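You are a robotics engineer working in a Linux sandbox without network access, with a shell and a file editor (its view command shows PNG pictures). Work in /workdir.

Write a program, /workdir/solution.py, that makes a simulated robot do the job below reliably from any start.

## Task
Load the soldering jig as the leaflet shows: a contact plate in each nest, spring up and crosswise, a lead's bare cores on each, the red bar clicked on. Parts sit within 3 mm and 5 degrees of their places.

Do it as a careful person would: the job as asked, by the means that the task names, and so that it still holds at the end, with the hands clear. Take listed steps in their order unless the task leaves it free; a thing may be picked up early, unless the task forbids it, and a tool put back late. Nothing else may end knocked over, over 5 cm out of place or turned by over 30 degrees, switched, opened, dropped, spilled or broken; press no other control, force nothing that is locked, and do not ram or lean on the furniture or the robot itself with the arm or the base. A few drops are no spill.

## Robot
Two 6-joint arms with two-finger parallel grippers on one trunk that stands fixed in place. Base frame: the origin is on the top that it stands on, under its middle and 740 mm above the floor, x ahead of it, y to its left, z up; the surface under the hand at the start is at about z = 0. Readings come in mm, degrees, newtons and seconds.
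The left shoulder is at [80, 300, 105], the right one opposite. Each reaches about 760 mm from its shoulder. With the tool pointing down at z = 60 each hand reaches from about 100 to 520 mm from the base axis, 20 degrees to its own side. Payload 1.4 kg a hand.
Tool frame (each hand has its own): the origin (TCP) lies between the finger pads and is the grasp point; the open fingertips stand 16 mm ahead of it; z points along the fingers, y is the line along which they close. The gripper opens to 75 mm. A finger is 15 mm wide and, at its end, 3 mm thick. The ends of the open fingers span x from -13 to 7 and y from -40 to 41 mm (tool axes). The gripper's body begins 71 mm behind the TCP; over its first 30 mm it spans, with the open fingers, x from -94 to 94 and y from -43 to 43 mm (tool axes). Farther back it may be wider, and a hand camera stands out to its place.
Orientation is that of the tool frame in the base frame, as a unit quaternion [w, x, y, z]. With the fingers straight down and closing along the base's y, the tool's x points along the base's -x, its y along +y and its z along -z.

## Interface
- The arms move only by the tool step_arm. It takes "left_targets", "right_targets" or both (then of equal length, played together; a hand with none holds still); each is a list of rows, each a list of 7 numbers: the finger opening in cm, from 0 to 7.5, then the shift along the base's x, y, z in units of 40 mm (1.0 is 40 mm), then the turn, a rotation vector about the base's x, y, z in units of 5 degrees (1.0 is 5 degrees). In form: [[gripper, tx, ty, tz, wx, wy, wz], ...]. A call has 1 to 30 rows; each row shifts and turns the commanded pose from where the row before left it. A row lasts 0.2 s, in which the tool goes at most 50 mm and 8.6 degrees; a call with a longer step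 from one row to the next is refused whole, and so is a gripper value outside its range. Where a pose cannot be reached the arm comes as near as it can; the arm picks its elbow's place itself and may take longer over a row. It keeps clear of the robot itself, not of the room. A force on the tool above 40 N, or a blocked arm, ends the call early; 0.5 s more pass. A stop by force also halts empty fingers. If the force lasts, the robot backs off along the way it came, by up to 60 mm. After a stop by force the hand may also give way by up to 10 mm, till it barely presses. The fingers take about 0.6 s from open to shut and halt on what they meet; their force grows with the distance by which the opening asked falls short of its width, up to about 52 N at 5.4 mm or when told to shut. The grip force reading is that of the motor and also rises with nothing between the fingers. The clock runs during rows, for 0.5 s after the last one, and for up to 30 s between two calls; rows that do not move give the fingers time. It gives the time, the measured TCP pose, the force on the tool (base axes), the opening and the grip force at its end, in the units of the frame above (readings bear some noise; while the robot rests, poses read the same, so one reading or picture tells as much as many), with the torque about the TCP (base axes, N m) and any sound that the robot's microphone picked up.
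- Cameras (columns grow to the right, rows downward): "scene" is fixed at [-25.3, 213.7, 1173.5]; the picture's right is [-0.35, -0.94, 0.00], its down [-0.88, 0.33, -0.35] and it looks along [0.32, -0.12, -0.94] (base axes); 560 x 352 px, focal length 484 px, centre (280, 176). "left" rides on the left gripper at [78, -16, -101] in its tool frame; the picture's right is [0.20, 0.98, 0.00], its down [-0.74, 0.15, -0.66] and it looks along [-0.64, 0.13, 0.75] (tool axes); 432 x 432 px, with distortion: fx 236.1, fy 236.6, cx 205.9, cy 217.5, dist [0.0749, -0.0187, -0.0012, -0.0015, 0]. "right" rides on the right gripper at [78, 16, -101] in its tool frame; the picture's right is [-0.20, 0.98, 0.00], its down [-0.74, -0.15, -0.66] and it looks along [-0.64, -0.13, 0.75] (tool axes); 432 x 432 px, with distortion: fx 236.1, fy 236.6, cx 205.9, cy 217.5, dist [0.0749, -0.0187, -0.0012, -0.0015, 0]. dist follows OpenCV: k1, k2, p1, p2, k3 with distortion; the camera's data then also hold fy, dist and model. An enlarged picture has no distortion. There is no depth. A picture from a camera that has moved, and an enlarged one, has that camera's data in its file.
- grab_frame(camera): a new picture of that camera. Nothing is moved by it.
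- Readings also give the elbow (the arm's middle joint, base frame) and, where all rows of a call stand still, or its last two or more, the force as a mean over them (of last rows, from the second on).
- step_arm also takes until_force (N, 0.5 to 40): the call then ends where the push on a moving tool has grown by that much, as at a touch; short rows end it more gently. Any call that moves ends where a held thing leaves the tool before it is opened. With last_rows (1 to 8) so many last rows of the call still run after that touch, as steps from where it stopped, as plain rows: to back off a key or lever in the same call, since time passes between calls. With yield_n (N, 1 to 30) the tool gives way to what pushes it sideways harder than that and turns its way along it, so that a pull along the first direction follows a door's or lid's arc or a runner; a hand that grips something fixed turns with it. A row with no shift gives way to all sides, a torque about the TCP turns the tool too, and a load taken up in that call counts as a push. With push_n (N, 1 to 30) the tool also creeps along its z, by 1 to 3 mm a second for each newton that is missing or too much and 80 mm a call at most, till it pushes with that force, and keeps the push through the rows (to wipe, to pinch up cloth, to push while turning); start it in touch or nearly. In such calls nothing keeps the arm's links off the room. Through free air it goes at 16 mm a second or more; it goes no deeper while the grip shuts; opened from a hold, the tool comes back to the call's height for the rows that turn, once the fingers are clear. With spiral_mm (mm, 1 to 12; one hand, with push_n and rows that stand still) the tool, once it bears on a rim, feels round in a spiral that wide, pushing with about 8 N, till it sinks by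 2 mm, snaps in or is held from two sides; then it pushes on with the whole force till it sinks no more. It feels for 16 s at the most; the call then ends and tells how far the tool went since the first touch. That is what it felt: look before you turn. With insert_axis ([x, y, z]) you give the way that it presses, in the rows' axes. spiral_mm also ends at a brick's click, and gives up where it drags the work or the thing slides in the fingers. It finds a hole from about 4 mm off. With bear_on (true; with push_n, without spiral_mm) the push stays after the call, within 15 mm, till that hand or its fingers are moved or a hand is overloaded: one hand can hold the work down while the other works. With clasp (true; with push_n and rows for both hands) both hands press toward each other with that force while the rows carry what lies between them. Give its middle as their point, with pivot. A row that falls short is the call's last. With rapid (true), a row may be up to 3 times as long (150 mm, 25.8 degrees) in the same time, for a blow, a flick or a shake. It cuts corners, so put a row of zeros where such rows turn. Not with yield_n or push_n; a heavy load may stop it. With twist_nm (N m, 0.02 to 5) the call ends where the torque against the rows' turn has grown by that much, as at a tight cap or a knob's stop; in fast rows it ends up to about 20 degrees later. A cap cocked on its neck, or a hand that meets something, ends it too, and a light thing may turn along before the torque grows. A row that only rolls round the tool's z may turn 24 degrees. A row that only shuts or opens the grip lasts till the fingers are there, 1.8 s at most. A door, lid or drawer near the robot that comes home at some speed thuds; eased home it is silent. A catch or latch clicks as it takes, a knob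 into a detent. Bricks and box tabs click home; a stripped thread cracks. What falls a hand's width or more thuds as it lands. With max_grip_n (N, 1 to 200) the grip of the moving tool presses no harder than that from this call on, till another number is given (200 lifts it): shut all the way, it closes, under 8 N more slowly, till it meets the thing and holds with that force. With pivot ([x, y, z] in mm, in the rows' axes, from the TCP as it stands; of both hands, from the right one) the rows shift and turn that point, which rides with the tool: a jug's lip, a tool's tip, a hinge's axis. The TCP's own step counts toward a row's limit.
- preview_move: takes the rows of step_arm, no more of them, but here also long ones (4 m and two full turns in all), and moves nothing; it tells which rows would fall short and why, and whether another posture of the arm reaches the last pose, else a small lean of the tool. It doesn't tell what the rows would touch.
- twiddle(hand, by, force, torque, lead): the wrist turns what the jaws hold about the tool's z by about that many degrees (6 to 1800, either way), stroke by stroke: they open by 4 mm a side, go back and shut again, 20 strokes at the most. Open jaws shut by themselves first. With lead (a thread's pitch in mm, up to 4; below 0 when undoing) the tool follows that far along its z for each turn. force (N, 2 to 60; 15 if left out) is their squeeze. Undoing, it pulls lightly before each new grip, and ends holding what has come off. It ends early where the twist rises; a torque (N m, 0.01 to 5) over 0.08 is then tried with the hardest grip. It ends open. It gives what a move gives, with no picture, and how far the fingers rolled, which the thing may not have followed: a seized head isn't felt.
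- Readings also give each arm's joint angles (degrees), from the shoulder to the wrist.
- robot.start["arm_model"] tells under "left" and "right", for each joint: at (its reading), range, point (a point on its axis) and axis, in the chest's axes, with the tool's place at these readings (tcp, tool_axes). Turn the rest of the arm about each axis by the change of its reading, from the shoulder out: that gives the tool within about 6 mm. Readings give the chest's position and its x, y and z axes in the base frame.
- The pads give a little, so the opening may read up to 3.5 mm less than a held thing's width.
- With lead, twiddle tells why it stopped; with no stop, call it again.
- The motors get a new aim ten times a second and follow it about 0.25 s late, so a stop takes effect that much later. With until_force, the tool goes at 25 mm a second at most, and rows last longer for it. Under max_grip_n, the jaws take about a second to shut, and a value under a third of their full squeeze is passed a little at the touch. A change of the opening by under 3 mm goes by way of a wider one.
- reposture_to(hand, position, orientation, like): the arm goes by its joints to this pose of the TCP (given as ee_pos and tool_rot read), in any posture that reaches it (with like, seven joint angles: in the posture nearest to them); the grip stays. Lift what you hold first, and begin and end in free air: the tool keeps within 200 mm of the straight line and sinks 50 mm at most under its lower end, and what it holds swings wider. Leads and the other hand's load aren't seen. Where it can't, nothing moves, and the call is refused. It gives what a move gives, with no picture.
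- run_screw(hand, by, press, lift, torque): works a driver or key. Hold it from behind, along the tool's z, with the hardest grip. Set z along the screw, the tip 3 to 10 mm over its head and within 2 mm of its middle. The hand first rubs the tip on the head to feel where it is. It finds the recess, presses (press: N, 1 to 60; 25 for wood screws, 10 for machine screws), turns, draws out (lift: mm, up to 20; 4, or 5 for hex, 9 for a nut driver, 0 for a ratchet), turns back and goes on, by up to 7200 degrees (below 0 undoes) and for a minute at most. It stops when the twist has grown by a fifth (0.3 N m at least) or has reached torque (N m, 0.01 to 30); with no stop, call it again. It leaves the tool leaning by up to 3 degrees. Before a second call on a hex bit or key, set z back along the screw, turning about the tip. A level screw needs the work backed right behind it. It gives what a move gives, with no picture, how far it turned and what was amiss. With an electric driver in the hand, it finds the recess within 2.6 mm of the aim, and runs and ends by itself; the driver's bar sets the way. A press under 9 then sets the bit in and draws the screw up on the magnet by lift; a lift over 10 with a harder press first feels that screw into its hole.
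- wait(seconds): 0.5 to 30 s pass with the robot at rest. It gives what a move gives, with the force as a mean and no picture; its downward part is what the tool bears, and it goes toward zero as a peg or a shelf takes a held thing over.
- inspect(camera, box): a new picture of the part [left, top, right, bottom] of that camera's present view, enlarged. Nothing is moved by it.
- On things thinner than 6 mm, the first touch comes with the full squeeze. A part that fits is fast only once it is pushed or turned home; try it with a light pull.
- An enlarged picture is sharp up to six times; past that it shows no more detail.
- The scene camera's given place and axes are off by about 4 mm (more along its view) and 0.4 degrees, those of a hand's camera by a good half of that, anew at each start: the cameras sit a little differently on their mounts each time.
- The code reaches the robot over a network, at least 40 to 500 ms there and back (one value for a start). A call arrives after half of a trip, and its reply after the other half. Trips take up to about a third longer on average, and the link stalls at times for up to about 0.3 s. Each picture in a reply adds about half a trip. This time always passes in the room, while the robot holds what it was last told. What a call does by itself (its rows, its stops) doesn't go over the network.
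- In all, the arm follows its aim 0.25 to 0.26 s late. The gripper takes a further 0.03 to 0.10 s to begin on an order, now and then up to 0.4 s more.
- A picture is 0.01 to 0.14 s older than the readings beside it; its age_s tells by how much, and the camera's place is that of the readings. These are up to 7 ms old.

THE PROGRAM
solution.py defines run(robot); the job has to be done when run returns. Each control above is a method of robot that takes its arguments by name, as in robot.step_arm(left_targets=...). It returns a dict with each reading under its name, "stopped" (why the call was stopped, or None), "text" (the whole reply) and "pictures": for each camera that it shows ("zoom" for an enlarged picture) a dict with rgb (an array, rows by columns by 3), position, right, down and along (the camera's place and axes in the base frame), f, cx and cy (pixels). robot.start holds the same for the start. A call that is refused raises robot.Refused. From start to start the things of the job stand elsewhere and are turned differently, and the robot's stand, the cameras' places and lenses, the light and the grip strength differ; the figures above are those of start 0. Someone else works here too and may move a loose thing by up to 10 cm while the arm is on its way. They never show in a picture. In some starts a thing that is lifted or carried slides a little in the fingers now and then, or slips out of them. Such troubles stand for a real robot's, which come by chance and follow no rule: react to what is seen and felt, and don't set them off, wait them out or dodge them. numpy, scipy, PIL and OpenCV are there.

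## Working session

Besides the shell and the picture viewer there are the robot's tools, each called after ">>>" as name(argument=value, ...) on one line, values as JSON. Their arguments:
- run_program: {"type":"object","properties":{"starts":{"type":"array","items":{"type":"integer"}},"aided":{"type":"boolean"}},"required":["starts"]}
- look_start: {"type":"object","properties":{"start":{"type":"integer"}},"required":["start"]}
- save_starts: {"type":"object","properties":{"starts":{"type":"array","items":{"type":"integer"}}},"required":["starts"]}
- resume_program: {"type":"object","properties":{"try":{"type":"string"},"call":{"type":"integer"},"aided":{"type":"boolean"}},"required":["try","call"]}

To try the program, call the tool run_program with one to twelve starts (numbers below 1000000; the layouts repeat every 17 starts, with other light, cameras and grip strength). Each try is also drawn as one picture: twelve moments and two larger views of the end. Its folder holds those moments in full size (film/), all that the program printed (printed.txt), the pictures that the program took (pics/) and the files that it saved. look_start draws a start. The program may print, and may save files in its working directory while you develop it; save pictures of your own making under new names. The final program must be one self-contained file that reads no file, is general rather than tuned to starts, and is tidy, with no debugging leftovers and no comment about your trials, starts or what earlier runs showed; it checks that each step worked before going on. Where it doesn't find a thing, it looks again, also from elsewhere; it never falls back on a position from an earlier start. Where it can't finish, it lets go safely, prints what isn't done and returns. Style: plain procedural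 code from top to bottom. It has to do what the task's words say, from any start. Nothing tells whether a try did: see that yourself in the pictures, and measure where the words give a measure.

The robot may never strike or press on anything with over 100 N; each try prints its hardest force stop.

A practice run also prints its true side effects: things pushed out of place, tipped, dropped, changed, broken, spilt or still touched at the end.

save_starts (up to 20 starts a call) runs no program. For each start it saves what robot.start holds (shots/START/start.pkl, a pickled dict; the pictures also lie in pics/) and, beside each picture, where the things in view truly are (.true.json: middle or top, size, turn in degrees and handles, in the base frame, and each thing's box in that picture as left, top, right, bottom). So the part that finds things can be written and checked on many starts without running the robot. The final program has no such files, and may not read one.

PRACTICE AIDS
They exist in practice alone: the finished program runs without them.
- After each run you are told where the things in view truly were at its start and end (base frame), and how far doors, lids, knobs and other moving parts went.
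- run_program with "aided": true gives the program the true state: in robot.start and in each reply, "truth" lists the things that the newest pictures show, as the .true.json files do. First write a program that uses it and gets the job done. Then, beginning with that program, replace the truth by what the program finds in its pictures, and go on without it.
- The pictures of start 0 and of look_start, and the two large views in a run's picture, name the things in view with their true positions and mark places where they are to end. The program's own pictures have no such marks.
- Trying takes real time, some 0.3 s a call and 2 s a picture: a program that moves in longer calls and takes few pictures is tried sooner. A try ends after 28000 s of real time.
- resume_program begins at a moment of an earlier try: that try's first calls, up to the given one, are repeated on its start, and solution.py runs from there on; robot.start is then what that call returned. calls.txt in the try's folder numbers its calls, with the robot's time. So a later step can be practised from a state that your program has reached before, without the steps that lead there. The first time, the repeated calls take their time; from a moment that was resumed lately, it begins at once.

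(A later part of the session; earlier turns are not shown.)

```bash
cd /workdir && ls && wc -l src/*.py dev/*.py
```

```text
dev
pics
runs
shots
solution.py
src
start0
tmp
   279 src/p1_base.py
    64 src/p2_view.py
   173 src/p3_fit.py
   104 src/p4_shapes.py
   125 src/p5_move.py
   214 src/p6_find.py
   112 src/p7_parts.py
   147 src/p8_kinds.py
   206 src/p9_handle.py
    87 src/pa_main.py
     5 dev/build.py
   106 dev/geo.py
    11 dev/mont.py
    90 dev/off.py
    44 dev/rec.py
    10 dev/see.py
  1511 dev/sol.py
    16 dev/t_bar.py
    18 dev/t_cal.py
    17 dev/t_creep.py
    19 dev/t_job.py
    13 dev/t_prev.py
    26 dev/t_survey.py
    48 dev/xlib.py
  3445 total
```

```bash
cd /workdir && cat src/p1_base.py src/p2_view.py
```

```text
"""Load the soldering jig: five contact plates, five leads, then the red clamp bar.

Lengths are in mm, angles in degrees, poses are 4 x 4 matrices. All places are given in the
jig's frame: the origin on the table under its middle, x toward the nests, z up. The hand
cameras measure everything against the jig, which also corrects the arms' own readings.
"""
import itertools
from types import SimpleNamespace

import cv2
import numpy as np
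from scipy import fft
from scipy.ndimage import gaussian_filter1d
from scipy.spatial import KDTree
from scipy.spatial.transform import Rotation

# The jig.
BASE_HALF, BASE_TOP = (142.5, 155.0), 12.0
LANES = (-100.0, -50.0, 0.0, 50.0, 100.0)
NEST_X, NEST_RADIUS, NEST_TOP, NEST_FLOOR = 118.3, 17.3, 26.1, 22.0
COMB_X, COMB_TOP = (42.7, -83.8), 36.3
RAIL_X, RAIL_TOP = -100.8, 25.3
POST_X, POST_Y, POST_TOP, PIN_TOP = 21.8, 134.1, 31.7, 50.0

# The hand. A finger's sections are: z, its two ends in x, its thickness (tool frame).
TIP_Z, WIDE_OPEN = 16.0, 75.0
FINGER = np.array([(16, -4.8, 5.9, 2.6), (0, -18.5, 7.7, 4), (-15, -28, 8.8, 6),
                   (-36, -42, 10.3, 13.2), (-62, -60, 12, 24)])
TUCKED = np.array([0.0, -3, 105, 70, 90, 0])                 # joints with the hand drawn in
FRICTION = np.array([0.32, 0.84, 0.54, 0.30, 0.31, 0.30])   # how far each joint trails its aim
PICTURE = 432
HOVER = 28.0                                                # the hand's height for a last look

# The part of the table that is mapped, and the size of a map's cell.
MAP_RANGE, CELL = ((-440, 400), (-760, 760)), 2.0
TABLE_EDGE, BOARD_TOP = -685.0, 18.0

RANDOM = np.random.default_rng(0)


# ---------------------------------------------------------------------------------------------
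# Geometry

def pose(shift=(0, 0, 0), turn=(0, 0, 0)):
    """Pose, or array of poses, from a shift and a rotation vector."""
    shift, turn = np.broadcast_arrays(np.asarray(shift, float), np.asarray(turn, float))
    result = np.zeros(shift.shape[:-1] + (4, 4))
    rotation = Rotation.from_rotvec(np.radians(turn).reshape(-1, 3)).as_matrix()
    result[..., :3, :3] = rotation.reshape(shift.shape[:-1] + (3, 3))
    result[..., :3, 3] = shift
    result[..., 3, 3] = 1
    return result


def frame(axes, origin):
    """Pose from its three axes and its origin."""
    result = pose(origin)
    result[:3, :3] = Rotation.from_matrix(np.transpose(axes)).as_matrix()
    return result


def inverse(T):
    return np.linalg.inv(T)


def carry(T, points):
    """Points of a pose's own frame in the outer frame."""
    return np.asarray(points, float) @ np.swapaxes(T[..., :3, :3], -1, -2) + T[..., None, :3, 3]


def difference(T, start):
    """Shift and rotation vector, in outer axes, that lead from start to T."""
    rotation = T[..., :3, :3] @ np.swapaxes(start[..., :3, :3], -1, -2)
    turn = Rotation.from_matrix(rotation.reshape(-1, 3, 3)).as_rotvec(degrees=True)
    shift = T[..., :3, 3] - start[..., :3, 3]
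    return np.concatenate([shift, turn.reshape(shift.shape)], -1)


def nudged(T, change):
    """The pose shifted, and turned about its own origin, in outer axes."""
    change = np.asarray(change, float)
    result = pose(turn=change[..., 3:]) @ T
    result[..., :3, 3] = T[..., :3, 3] + change[..., :3]
    return result


def raised(T, height):
    return pose((0, 0, height)) @ T


def unit(vector):
    return vector / np.linalg.norm(vector, axis=-1, keepdims=True)


def yaw_of(T):
    return np.degrees(np.arctan2(T[..., 1, 0], T[..., 0, 0]))


def tilt_of(T):
    return np.degrees(np.arccos(np.clip(T[..., 2, 2], -1, 1)))


def wrapped(angle):
    return (angle + 180) % 360 - 180


def hand_pose(point, yaw=0.0, pitch=0.0):
    """Tool pose, fingers down. Its camera looks along yaw; pitch leans the fingers that way."""
    return pose(point, (0, 0, yaw)) @ pose(turn=(0, 180 - pitch, 0))


# ---------------------------------------------------------------------------------------------
# The arms

# What makes the true pose differ from the readings, and how large each part may be:
# the arm's place beside the jig, joint offsets, the hand's seat, sag, and play in the joints.
ERROR_SIZE = np.array([14, 10, 4, 0.3, 0.6, 2.5] + [0.01, 0.7, 1.0, 2.5, 1.5, 3.5]
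                      + [1.5, 1.5, 1.5, 0.25, 0.25, 0.5] + [0.01, 0.3, 0.4, 0.5, 0.5, 0.01]
                      + [0.04, 0.03, 0.03, 0.03, 0.04, 0.04])
ERROR_MEAN = np.array([0, 0, 0, 0, -0.4] + [0.0] * 19 + [0.07, 0, 0, 0.02, 0.03, 0.02])


def new_arm(robot, side):
    """Everything known about one arm: its chain of joints, its state and its corrections."""
    start = robot.start
    model = start["arm_model"][side]
    joints = [i for i, axis in enumerate(model["axis"]) if any(axis)]
    chest = frame(start["chest axes"], start["chest position"])
    axes = unit(np.array(model["axis"])[joints]) @ chest[:3, :3].T
    points = carry(chest, np.array(model["point"])[joints])
    screws = np.zeros((6, 4, 4))
    screws[:, :3, :3] = np.cross(np.eye(3), axes[:, None])
    screws[:, :3, 3] = np.cross(points, axes)
    zero = np.array(model["at"])[joints]
    arm = SimpleNamespace(
        robot=robot, side=side, outward=1 if side == "left" else -1, joints=joints, axes=axes,
        points=points, screws=screws, zero=zero, limits=np.array(model["range"])[joints].T,
        tool=chest @ frame(model["tool_axes"], model["tcp"]), base=pose((-350, 0, 0)),
        fix=np.eye(4), errors=ERROR_MEAN.copy(), doubt=np.eye(len(ERROR_SIZE)), sightings=[],
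        q=zero, slack=np.zeros(6), trim=np.zeros(6), settlings=0,
        opening=WIDE_OPEN, held=None, heard="")
    take_readings(arm, start)
    arm.aim, arm.aim_q = arm.read, arm.q
    lens = start["pictures"][side]
    arm.lens, arm.mount = lens, inverse(arm.read) @ camera_pose(lens)
    arm.camera = arm.mount
    return arm


def camera_pose(picture):
    return frame([picture["right"], picture["down"], picture["along"]], picture["position"])


def chain(arm, q):
    """Tool pose in the robot's frame as the motors see it, with the joints' axes and places."""
    angles = np.radians(q - arm.zero)[..., None, None]
    T = np.broadcast_to(np.eye(4), np.shape(q)[:-1] + (4, 4))
    axes, points = [], []
    for j, screw in enumerate(arm.screws):
        axes.append(T[..., :3, :3] @ arm.axes[j])
        points.append(T[..., :3, :3] @ arm.points[j] + T[..., :3, 3])
        angle = angles[..., j, :, :]
        T = T @ (np.eye(4) + np.sin(angle) * screw + (1 - np.cos(angle)) * (screw @ screw))
    return T @ arm.tool, np.stack(axes, -2), np.stack(points, -2)


def true_chain(arm, q, slack=0.0, errors=None):
    """Like chain, but where the tool truly is, in the jig's frame."""
    errors = arm.errors if errors is None else errors
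    place, offset, seat, sag, play = np.split(errors, 5, -1)
    T, axes, points = chain(arm, q)
    hand = T[..., :3, 3] - 44 * T[..., :3, 0] - 100 * T[..., :3, 2]
    load = np.zeros(np.shape(q))
    for mass, beyond in ((points[..., 2, :], 2), (points[..., 3, :], 3), (hand, 5)):
        lever = np.cross(mass[..., None, :] - points, (0, 0, -1))
        load[..., :beyond] += (lever * axes).sum(-1)[..., :beyond] / 300
    T, axes, points = chain(arm, q + offset + sag * load + play * slack)
    base = arm.fix @ arm.base @ pose(place[..., :3], place[..., 3:])
    return (base @ T @ pose(seat[..., :3], seat[..., 3:]),
            axes @ np.swapaxes(base[..., :3, :3], -1, -2), carry(base, points))


def tool_pose(arm):
    return true_chain(arm, arm.q, arm.slack)[0]


def solve(arm, target, q=None, model=true_chain, rounds=9):
    """Joint angles for tool poses, and whether each pose is in reach with room to spare."""
    if q is None:
        local = inverse(arm.base) @ target
        wrist = carry(local, [(-44, 0, -166)])[..., 0, :] - arm.points[0]
        bearing = np.degrees(np.arctan2(wrist[..., 1], wrist[..., 0]))
        roll = wrapped(np.degrees(np.arctan2(-local[..., 0, 1], local[..., 1, 1])) - bearing)
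        q = np.tile([0.0, 20, 85, 65, 90, 0], target.shape[:-2] + (1,))
        q[..., 0], q[..., 5] = bearing * np.sign(arm.axes[0, 2]), roll * np.sign(arm.axes[5, 2])
    for _ in range(rounds):
        T, axes, points = model(arm, q)
        miss = difference(target, T)
        motion = np.concatenate([np.radians(np.cross(axes, T[..., None, :3, 3] - points)), axes], -1)
        normal = motion @ np.swapaxes(motion, -1, -2) + 1e-4 * np.eye(6)
        step = np.linalg.solve(normal, motion @ miss[..., None])[..., 0]
        q = q + step / np.maximum(1, np.abs(step).max(-1, keepdims=True) / 25)
    return q, (np.abs(miss).max(-1) < 0.5) & (spare(arm, q) > 2.5)


def spare(arm, q):
    """How far the joints are from the nearest end of their ranges."""
    return np.minimum(q - arm.limits[0], arm.limits[1] - q).min(-1)


def take_readings(arm, reply):
    w, x, y, z = reply[arm.side + "_tool_rot"]
    arm.read = pose(reply[arm.side + "_ee_pos"],
                    Rotation.from_quat([x, y, z, w]).as_rotvec(degrees=True))
    coarse = np.array(reply[arm.side + "_joint angles"])[arm.joints]
    q = solve(arm, arm.read, coarse, chain, 2)[0]
    arm.slack = np.clip(arm.slack - (q - arm.q) / 0.2, -1, 1)
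    arm.q, arm.width = q, reply[arm.side + "_width"]
    arm.force = np.array(reply[arm.side + "_force"])
    arm.heard += str(reply.get("heard") or "")


def send(arm, path, opening=None, **options):
    """Command a list of joint vectors, one a row or more. Returns the reply and whether all ran."""
    arm.opening = arm.opening if opening is None else opening
    aims, last = [], arm.aim_q
    for q in path:
        between = chain(arm, np.linspace(last, q, 9))[0]
        steps = difference(between[1:], between[:-1])
        size = np.maximum(np.linalg.norm(steps[:, :3], axis=1) / 42,
                          np.linalg.norm(steps[:, 3:], axis=1) / 7.6).max() * 8
        aims += list(np.linspace(last, q, int(size) + 2)[1:])
        last = q
    for first in range(0, len(aims), 30):
        poses = np.concatenate([[arm.aim], chain(arm, np.array(aims[first:first + 30]))[0]])
        steps = difference(poses[1:], poses[:-1]) / (40, 40, 40, 5, 5, 5)
        rows = [[float(arm.opening) / 10] + step.tolist() for step in steps]
        reply = arm.robot.step_arm(**{arm.side + "_targets": rows}, **options)
        take_readings(arm, reply)
        if reply["stopped"] or any("out of reach" in key for key in reply):
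            arm.aim, arm.aim_q, arm.trim = arm.read, arm.q, np.zeros(6)
            return reply, False
        arm.aim, arm.aim_q = poses[-1], aims[first:first + 30][-1]
    return reply, True


def tremor(q, rows=8, size=1.6):
    """A dying tremor about q. It shakes the joints free of their friction, so they settle on q."""
    swing = FRICTION * (1, 1, -1, 1, 1, 1) * RANDOM.choice((-1, 1))
    return [q + swing * (-1) ** k * part for k, part in enumerate(np.linspace(size, 0.6, rows))] + [q]


def leading(arm, path):
    """Aims that run ahead of a path of joint vectors by what the joints trail."""
    steps = np.diff([arm.q] + list(path), axis=0)
    return list(path + FRICTION * np.tanh(steps / 0.15) + arm.trim)


def glide(arm, target, step=15.0, settle=True, opening=None):
    """Move the tool along a straight line. Returns whether it got there."""
    here = tool_pose(arm)
    change = difference(target, here)
    count = int(max(np.linalg.norm(change[:3]) / step, np.linalg.norm(change[3:]) / 6)) + 1
    line = nudged(here, np.linspace(0, 1, count + 1)[1:, None] * change)
    path = solve(arm, line, np.tile(arm.q, (count, 1)))[0]
    if spare(arm, path).min() < 0.5:
        return False
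    aims = leading(arm, path) + (tremor(path[-1] + arm.trim) if settle else [])
    done = send(arm, aims, opening)[1]
    if done and settle:
        note("      settled", arm.side, arm.settlings, arm.q.round(0).tolist(), (path[-1] + arm.trim - arm.q).round(2).tolist())
        arm.trim = np.clip(arm.trim + (path[-1] - arm.q) / min(2 + arm.settlings, 4), -1.5, 1.5)
        arm.settlings += 1
    return done


def set_fingers(arm, opening, **options):
    """Open or shut the fingers where the hand stands."""
    return send(arm, [arm.aim_q] * (2 + int(abs(opening - arm.width) / 25)), opening, **options)[0]


# ---------------------------------------------------------------------------------------------
# Pictures

def finger_corners(width, grow=0.0):
    """Corners of both fingers' sections in the tool frame: finger, section, corner, xyz."""
    return np.array([[[(x, side * (width / 2 + y), z + grow) for x in (back - grow, front + grow)
                       for y in (-grow, thick + grow)] for z, back, front, thick in FINGER]
                     for side in (-1, 1)])


def to_pixels(view, points):
    """Pixel coordinates of points given in the camera's frame."""
    depth = np.maximum(points[..., 2:], 5)
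    return points[..., :2] / depth * view.f + view.centre


def project(view, points):
    return to_pixels(view, carry(inverse(view.pose), points))


def look(arm, point=None, zoom=1.0):
    """Take a picture with the hand's camera, enlarged about a point if one is given."""
    half = PICTURE / 2 / zoom
    centre = np.full(2, PICTURE / 2)
    if point is not None:
        x, y, z = carry(inverse(tool_pose(arm) @ arm.camera), [point])[0]
        ray = np.array([x, y]) / max(z, 5)
        ray *= 1 + arm.lens.get("dist", [0])[0] * min(ray @ ray, 1)
        centre = np.clip(ray * arm.lens["f"] + (arm.lens["cx"], arm.lens["cy"]), half, PICTURE - half)
    box = [int(round(edge)) for edge in (*(centre - half), *(centre + half))]
    for _ in range(3):
        picture = arm.robot.inspect(camera=arm.side, box=box)["pictures"]["zoom"]
        if np.abs(difference(camera_pose(picture), arm.read @ arm.mount)).max() < 4:
            break
        take_readings(arm, arm.robot.wait(seconds=0.5))
    view = SimpleNamespace(
        arm=arm, rgb=picture["rgb"], f=picture["f"], width=arm.width, slack=arm.slack,
        centre=np.array([picture["cx"], picture["cy"]]) - 0.5, maps={}, q=arm.q)
    place_view(view)
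    return view


def place_view(view):
    """Set a view's camera pose from what is known of its arm, and mask out the hand."""
    arm = view.arm
    view.pose = true_chain(arm, view.q, view.slack)[0] @ arm.camera
    view.free = np.ones(view.rgb.shape[:2], np.uint8)
    pieces = [finger[k:k + 2].reshape(-1, 3) for finger in finger_corners(view.width, 1.0)
              for k in range(len(FINGER) - 1)]
    pieces.append(np.array(list(itertools.product((-90, 4), (-70, 70), (-63, -130)))))
    for piece in pieces:
        corners = to_pixels(view, carry(inverse(arm.camera), piece))
        cv2.fillConvexPoly(view.free, cv2.convexHull(np.rint(corners).astype(np.int32)), 0)


def sample(image, pixels, outside=0.0):
    """Image values at an array of pixel coordinates."""
    flat = np.clip(pixels, -99, 9999).reshape(-1, 2).astype(np.float32)
    padded = np.concatenate([flat, np.zeros((-len(flat) % 1024, 2), np.float32)]).reshape(-1, 1024, 2)
    values = cv2.remap(image.astype(np.float32, copy=False), padded, None, cv2.INTER_LINEAR,
                       borderMode=cv2.BORDER_CONSTANT, borderValue=outside)
    return values.reshape((-1,) + image.shape[2:])[:len(flat)].reshape(pixels.shape[:-1] + image.shape[2:])
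```

```bash
cd /workdir && cat src/p3_fit.py src/p4_shapes.py
```

```text
# ---------------------------------------------------------------------------------------------
# Fitting a known shape to pictures
#
# A shape is a function of the camera's place that lists the edges seen from there. A row holds
# a point, the edge's direction, and a mix of log colours that is higher on the edge's left.

BLUE, RED, COPPER, CRIMSON, ANY = np.array([(0, 0, 1), (1, 0, 0), (1, 0, -1), (1, -1, 0), (0, 0, 0)])


def line(start, end, spacing, colour):
    start, end = np.array(start, float), np.array(end, float)
    count = int(np.linalg.norm(end - start) / spacing) + 1
    points = start + (np.arange(count)[:, None] + 0.5) / count * (end - start)
    return np.hstack([points, np.tile(np.r_[unit(end - start), colour], (count, 1))])


def ring(centre, radius, count, colour):
    """A level circle, with the colour higher inside when seen from above."""
    angles = np.arange(count) * 2 * np.pi / count
    outward = np.c_[np.cos(angles), np.sin(angles), 0 * angles]
    return np.hstack([centre + radius * outward, np.cross((0, 0, 1), outward),
                      np.tile(colour, (count, 1))])


def rectangle(x0, x1, y0, y1, z, spacing, colour):
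    corners = [(x0, y0, z), (x1, y0, z), (x1, y1, z), (x0, y1, z)]
    return np.vstack([line(corners[k - 1], corners[k], spacing, colour) for k in range(4)])


def box_outline(eye, low, high, spacing, colour):
    """The outline of a box as seen from eye, with the colour higher inside."""
    ends = np.array([low, high], float)
    facing, edges = np.array([eye < ends[0], eye > ends[1]]), [np.zeros((0, 9))]
    for k, a, b in itertools.product(range(3), (0, 1), (0, 1)):
        i, j = (k + 1) % 3, (k + 2) % 3
        if facing[a, i] != facing[b, j]:
            corners = ends.copy()
            corners[:, i], corners[:, j] = ends[a, i], ends[b, j]
            if np.cross(corners[1] - corners[0], ends.mean(0) - corners[0]) @ (eye - corners[0]) < 0:
                corners = corners[::-1]
            edges.append(line(*corners, spacing, colour))
    return np.vstack(edges)


def rod_outline(eye, start, end, radii, spacing, colour):
    """The two sides of a round rod as seen from eye, with the colour higher inside."""
    start, end = np.array(start, float), np.array(end, float)
    left = unit(np.cross(eye - start, end - start))
    first, last = np.broadcast_to(radii, 2)
    return np.vstack([line(start - first * left, end - last * left, spacing, colour),
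                      line(end + last * left, start + first * left, spacing, colour)])


def unhidden(edges, eye, low, high):
    """The edges that a box does not hide from eye."""
    rays = eye - edges[:, :3] + 1e-9
    crossings = np.sort([(low - edges[:, :3]) / rays, (high - edges[:, :3]) / rays], axis=0)
    return edges[np.maximum(crossings[0].max(1), 0.003) > crossings[1].min(1)]


def log_colours(view, blur):
    """The picture's log colours, blurred by about so many pixels."""
    level = int(round(2 * np.log2(blur)))
    if level not in view.maps:
        view.maps[level] = cv2.GaussianBlur(np.log(view.rgb.astype(np.float32) + 12), (0, 0),
                                            2 ** (level / 2))
    return view.maps[level]


def profiles(view, shape, T, spread, bins, grain):
    """Edge strength in bins across each visible edge, and how far a nudge of T moves the edge.

    The bins span the spread of the pose, but are no finer than grain (mm) or a pixel allows.
    """
    rows = shape(carry(inverse(T), [view.pose[:3, 3]])[0])
    points = carry(T, rows[:, :3])
    local = carry(inverse(view.pose), points)
    pixels = to_pixels(view, local)
    seen = (sample(view.free, pixels) > 0.99) & (local[:, 2] > 30)
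    if seen.sum() < 4:
        return np.zeros((0, 2 * bins + 1)), np.zeros((0, 6))
    rows, points, local, pixels = rows[seen], points[seen], local[seen], pixels[seen]
    along = unit(project(view, points + 0.1 * rows[:, 3:6] @ T[:3, :3].T) - pixels + 1e-9)
    left = along[:, ::-1] * (1, -1)
    slope = np.c_[left, -(left * local[:, :2]).sum(1) / local[:, 2]] * view.f / local[:, 2:]
    slope = slope @ view.pose[:3, :3].T
    motion = np.hstack([slope, np.radians(np.cross(points - T[:3, 3], slope))])
    reach = 2.5 * np.sqrt(np.percentile(((motion @ spread) * motion).sum(1), 75))
    width = max(0.8, reach / bins, grain * view.f / np.median(local[:, 2]))
    places = pixels[:, None] + left[:, None] * width * np.arange(-bins - 0.5, bins + 1)[:, None]
    steps = np.diff(sample(log_colours(view, width), places), axis=1)
    colour = rows[:, None, 6:]
    strength = np.where(colour.any(-1), (steps * colour).sum(-1), np.abs(steps).max(-1))
    free = sample(view.free, places) > 0.99
    return strength * (free[:, 1:] & free[:, :-1]), motion / width


def gather(views, *arguments):
    return [np.vstack(part) for part in zip(*[profiles(view, *arguments) for view in views])]


def search(views, shape, T, spread, grain):
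    """Coarse fit: draw poses about T and close in on those whose edges find most support."""
    bins = 24
    for blurs in ((2.5, 2, 1.5, 1), (2, 1.5, 1)):
        strength, motion = gather(views, shape, T, spread, bins, grain)
        if not len(strength):
            break
        mean = np.zeros(6)
        for blur in blurs:
            support = gaussian_filter1d(np.clip(strength, 0, 0.12), blur, axis=1)
            support[:, [0, -1]] = 0.01
            draws = RANDOM.multivariate_normal(mean, spread, 1200)
            hits = np.clip(np.rint(draws @ motion.T).astype(int) + bins, 0, 2 * bins)
            best = draws[np.argsort(-support[np.arange(len(support)), hits].sum(1))[:36]]
            mean, spread = best.mean(0), 1.3 * np.cov(best.T)
        T, spread = nudged(T, mean), 1.5 * spread
    return T


def refine(views, shape, T, spread, grain, expected=None):
    """Fine fit from T, held near the expected pose by its spread.

    Gives the pose, what the pictures tell of it (an inverse covariance), the count of edges
    in view, and the share of them that were found.
    """
    expected, bins = T if expected is None else expected, 4
    stiffness = np.linalg.inv(spread)
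    for coarse in (2.5, 1.6, 1, 1):
        strength, motion = gather(views, shape, T, 0 * spread, bins, grain * coarse)
        before, middle, after = strength[:, :-2], strength[:, 1:-1], strength[:, 2:]
        peaks = (middle > before) & (middle >= after) & (middle > 0.025)
        worth = peaks * np.clip(middle, 0, 0.3) * np.exp(-(np.arange(1 - bins, bins) / 3.5) ** 2)
        pick = np.arange(len(worth)), worth.argmax(1)
        bend = np.minimum(before - 2 * middle + after, -1e-6)[pick]
        offsets = pick[1] + 1 - bins + 0.5 * (before - after)[pick] / bend
        found = peaks[pick]
        offsets, drift, change = offsets * found, difference(T, expected), np.zeros(6)
        for tolerance in (1.5, 1, 0.7, 0.7, 0.7):
            weights = found / (1 + ((offsets - motion @ change) / tolerance) ** 2) ** 2
            told = motion.T @ (motion * weights[:, None])
            change = np.linalg.solve(told + stiffness, motion.T @ (weights * offsets) - stiffness @ drift)
        T = nudged(T, change)
    return SimpleNamespace(pose=T, told=told, edges=len(weights), found=weights,
                           share=weights.sum() / max(len(weights), 1))


def fit(views, shape, T, spread, grain, tries=1):
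    """The best of the fine fits from T itself and from some coarse fits."""
    starts = [T] + [search(views, shape, T, spread, grain) for _ in range(tries)]
    return max((refine(views, shape, start, spread, grain, T) for start in starts), key=merit)


def best_guess(views, shape, guesses, spread, grain, keep=4):
    """The best fine fit from among many guesses at the pose."""
    def support(T):
        strength = gather(views, shape, T, 0 * spread, 1, 2.5 * grain)[0]
        return (np.clip(strength.max(1), 0, 0.15) - 0.03).sum() / (len(strength) + 1) ** 0.5

    return max((refine(views, shape, T, spread, grain) for T in sorted(guesses, key=support)[-keep:]),
               key=merit)


def merit(result):
    return (result.share - 0.15) * result.edges ** 0.5


def spread_of(shift, turn, axes=np.eye(4)):
    """Covariance of a pose from the sizes of its errors along and about the axes of a pose."""
    sizes = np.kron(np.eye(2), axes[:3, :3]) * np.r_[np.broadcast_to(shift, 3), np.broadcast_to(turn, 3)]
    return sizes @ sizes.T


# ---------------------------------------------------------------------------------------------
# Shapes

def comb_teeth():
    """Corners x0, x1, y0, y1 of the tops of the combs' teeth."""
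    ends = [-115] + [lane + side for lane in LANES for side in (-6.5, 6.5)] + [115]
    return [(x - 5, x + 5, y0, y1) for x in COMB_X for y0, y1 in zip(ends[::2], ends[1::2])]


JIG_EDGES = np.vstack(
    [rectangle(RAIL_X - 2, RAIL_X + 2, -118, 118, RAIL_TOP, 8, BLUE)]
    + [rectangle(*tooth, COMB_TOP, 5, BLUE) for tooth in comb_teeth()]
    + [ring((NEST_X, lane, NEST_TOP), NEST_RADIUS, 24, BLUE) for lane in LANES]
    + [ring((POST_X, y, POST_TOP), 9, 16, BLUE) for y in (-POST_Y, POST_Y)])


def jig_shape(eye):
    base = box_outline(eye, (-BASE_HALF[0], -BASE_HALF[1], 0.5), (*BASE_HALF, BASE_TOP), 8, -BLUE)
    return np.vstack([base, JIG_EDGES])


def fingertip_shape(eye):
    """Outline of the ends of the wide open fingers, in the tool frame."""
    edges = []
    for side in (-1, 1):
        corners = ([(front, thick, z) for z, _, front, thick in FINGER[2::-1]]
                   + [(FINGER[0, 2], 0, TIP_Z)] + [(back, 0, z) for z, back, _, _ in FINGER[:3]])
        corners = (np.array(corners) + (0, WIDE_OPEN / 2 + 0.4, 0)) * (1, side, 1)
        edges += [line(a, b, np.linalg.norm(b - a) / 7.5, -side * RED)
                  for a, b in zip(corners, corners[1:])]
    return np.vstack(edges)


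# A plate: the origin is under its disc, the spring stands along y, its foot points to -x.
DISC_RADIUS, DISC_TOP = 13.45, 2.7
SPRING_X = -3.0
CROSSBAR = np.array([(SPRING_X - 0.4, -14.15, 10.5), (SPRING_X + 0.4, 14.15, 13.9)])
STEM = np.array([(SPRING_X - 0.4, -2.6, 3.3), (SPRING_X + 0.4, 2.6, 10.5)])
NOTCHES = np.array([180, 102, 19, -52, -126])
RIVETS = ((-8.5, 0), (1.2, 8.45), (6.7, 5.2), (4.9, -7), (-4.65, -7.1))


def disc_shape(eye, notched=False):
    """The outline of a plate's black disc."""
    edges = ring((0, 0, 0), DISC_RADIUS, 60, -RED)
    if notched:
        angles = np.degrees(np.arctan2(edges[:, 1], edges[:, 0]))
        apart = np.abs(wrapped(angles[:, None] - NOTCHES)).min(1)
        edges[apart < 4, :2] *= 0.87
        edges = edges[(apart < 4) | (apart > 13)]
    from_below = eye[2] < DISC_TOP / 2
    wall_seen = ((eye - edges[:, :3])[:, :2] * edges[:, :2]).sum(1) > 0
    edges[:, 2] = np.where(wall_seen == from_below, DISC_TOP - 0.1, 0.1)
    edges[:, 3:6] *= -1 if from_below else 1
    return edges


def plate_shape(eye):
    spring = np.vstack([box_outline(eye, *CROSSBAR, 2.5, ANY)]
                       + [line((SPRING_X, y, 4.5), (SPRING_X, y, 9), 2, ANY) for y in STEM[:, 1]])
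    if eye[2] < DISC_TOP / 2:
        return np.vstack([disc_shape(eye, True), unhidden(spring, eye, (-12, -12, 0), (12, 12, DISC_TOP))]
                         + [ring((x, y, 0), 2.25, 8, -COPPER) for x, y in RIVETS])
    face = np.vstack([disc_shape(eye, True), line((-4, -2.6, 3.25), (-10, -2.6, 3.25), 1.5, -BLUE),
                      line((-10, 2.6, 3.25), (-4, 2.6, 3.25), 1.5, -BLUE)]
                     + [ring((x, y, 3.3), 2.15, 8, COPPER) for x, y in RIVETS])
    return np.vstack([spring, unhidden(unhidden(face, eye, *CROSSBAR), eye, *STEM)])


# A lead: the origin is the middle of its grommet, x runs to the bare cores, the red one at +y.
CABLE_RADIUS, GROMMET_RADIUS, GROMMET_FACE, SHEATH_END, CORES_END = 2.8, 6.25, 3.8, 166.9, 204.0


def lead_shape(eye):
    edges = [rod_outline(eye, (x0, 0, 0), (x1, 0, 0), radii, spacing, -RED)
             for x0, x1, radii, spacing in (
                 (-6.8, -3.9, (4.25, GROMMET_RADIUS), 0.7), (-3, -1.2, GROMMET_RADIUS, 1),
                 (1.2, 3.4, GROMMET_RADIUS, 1.2), (6.5, 8.5, 3.5, 1.5), (11, SHEATH_END - 2, CABLE_RADIUS, 5))]
    left = unit(np.cross(eye - (GROMMET_FACE, 0, 0), (1, 0, 0)))
    back = np.cross(left, (1, 0, 0)) * np.sign(eye[0] - GROMMET_FACE)
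    for side, angles in ((1, np.linspace(0.8, 0.25, 4)), (-1, np.linspace(0.25, 0.8, 4))):
        arc = GROMMET_RADIUS * (np.outer(np.cos(angles), side * left) + np.outer(np.sin(angles), back))
        edges += [line(a, b, 9, -RED) for a, b in itertools.pairwise(arc + (GROMMET_FACE, 0, 0))]
    edges += [rod_outline(eye, start, end, 0.95, spacing, colour) for start, end, spacing, colour in (
        ((-9.5, 2.85, -0.85), (-18, 6.2, -2), 1.8, CRIMSON), ((-9.5, -2.6, -0.45), (-18, -5.4, -1.4), 1.8, -CRIMSON),
        ((180, 2.4, -0.4), (CORES_END, 4.7, -0.4), 4, CRIMSON), ((180, -2.4, -0.4), (CORES_END, -4.7, -0.4), 4, -CRIMSON))]
    for x, y, forward, colour in ((SHEATH_END, 1.9, -1, CRIMSON), (SHEATH_END, -1.9, -1, -CRIMSON),
                                  (CORES_END, 0, 1, -RED), (CORES_END, -4.7, 1, -CRIMSON)):
        across = forward * 0.6 * unit(np.cross(eye - (x, y, 0), (1, 0, 0)))
        edges.append(line((x, y, 0) - across, (x, y, 0) + across, 0.5, colour))
    return np.vstack(edges)


# The bar: the origin is under its middle, x runs along it.
BEAM = np.array([(-146, -10.9, 0), (146, 10.9, 9.9)])
HANDLE = np.array([(-29.4, -7, 9.9), (29.4, 7, 27.6)])


def bar_shape(eye):
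    beam = np.vstack([box_outline(eye, *BEAM, 6, CRIMSON)]
                     + [ring((x, 0, BEAM[1, 2]), 3.8, 12, -RED) for x in (-POST_Y, POST_Y)])
    return np.vstack([unhidden(beam, eye, *HANDLE), box_outline(eye, *HANDLE, 2.5, ANY)])
```

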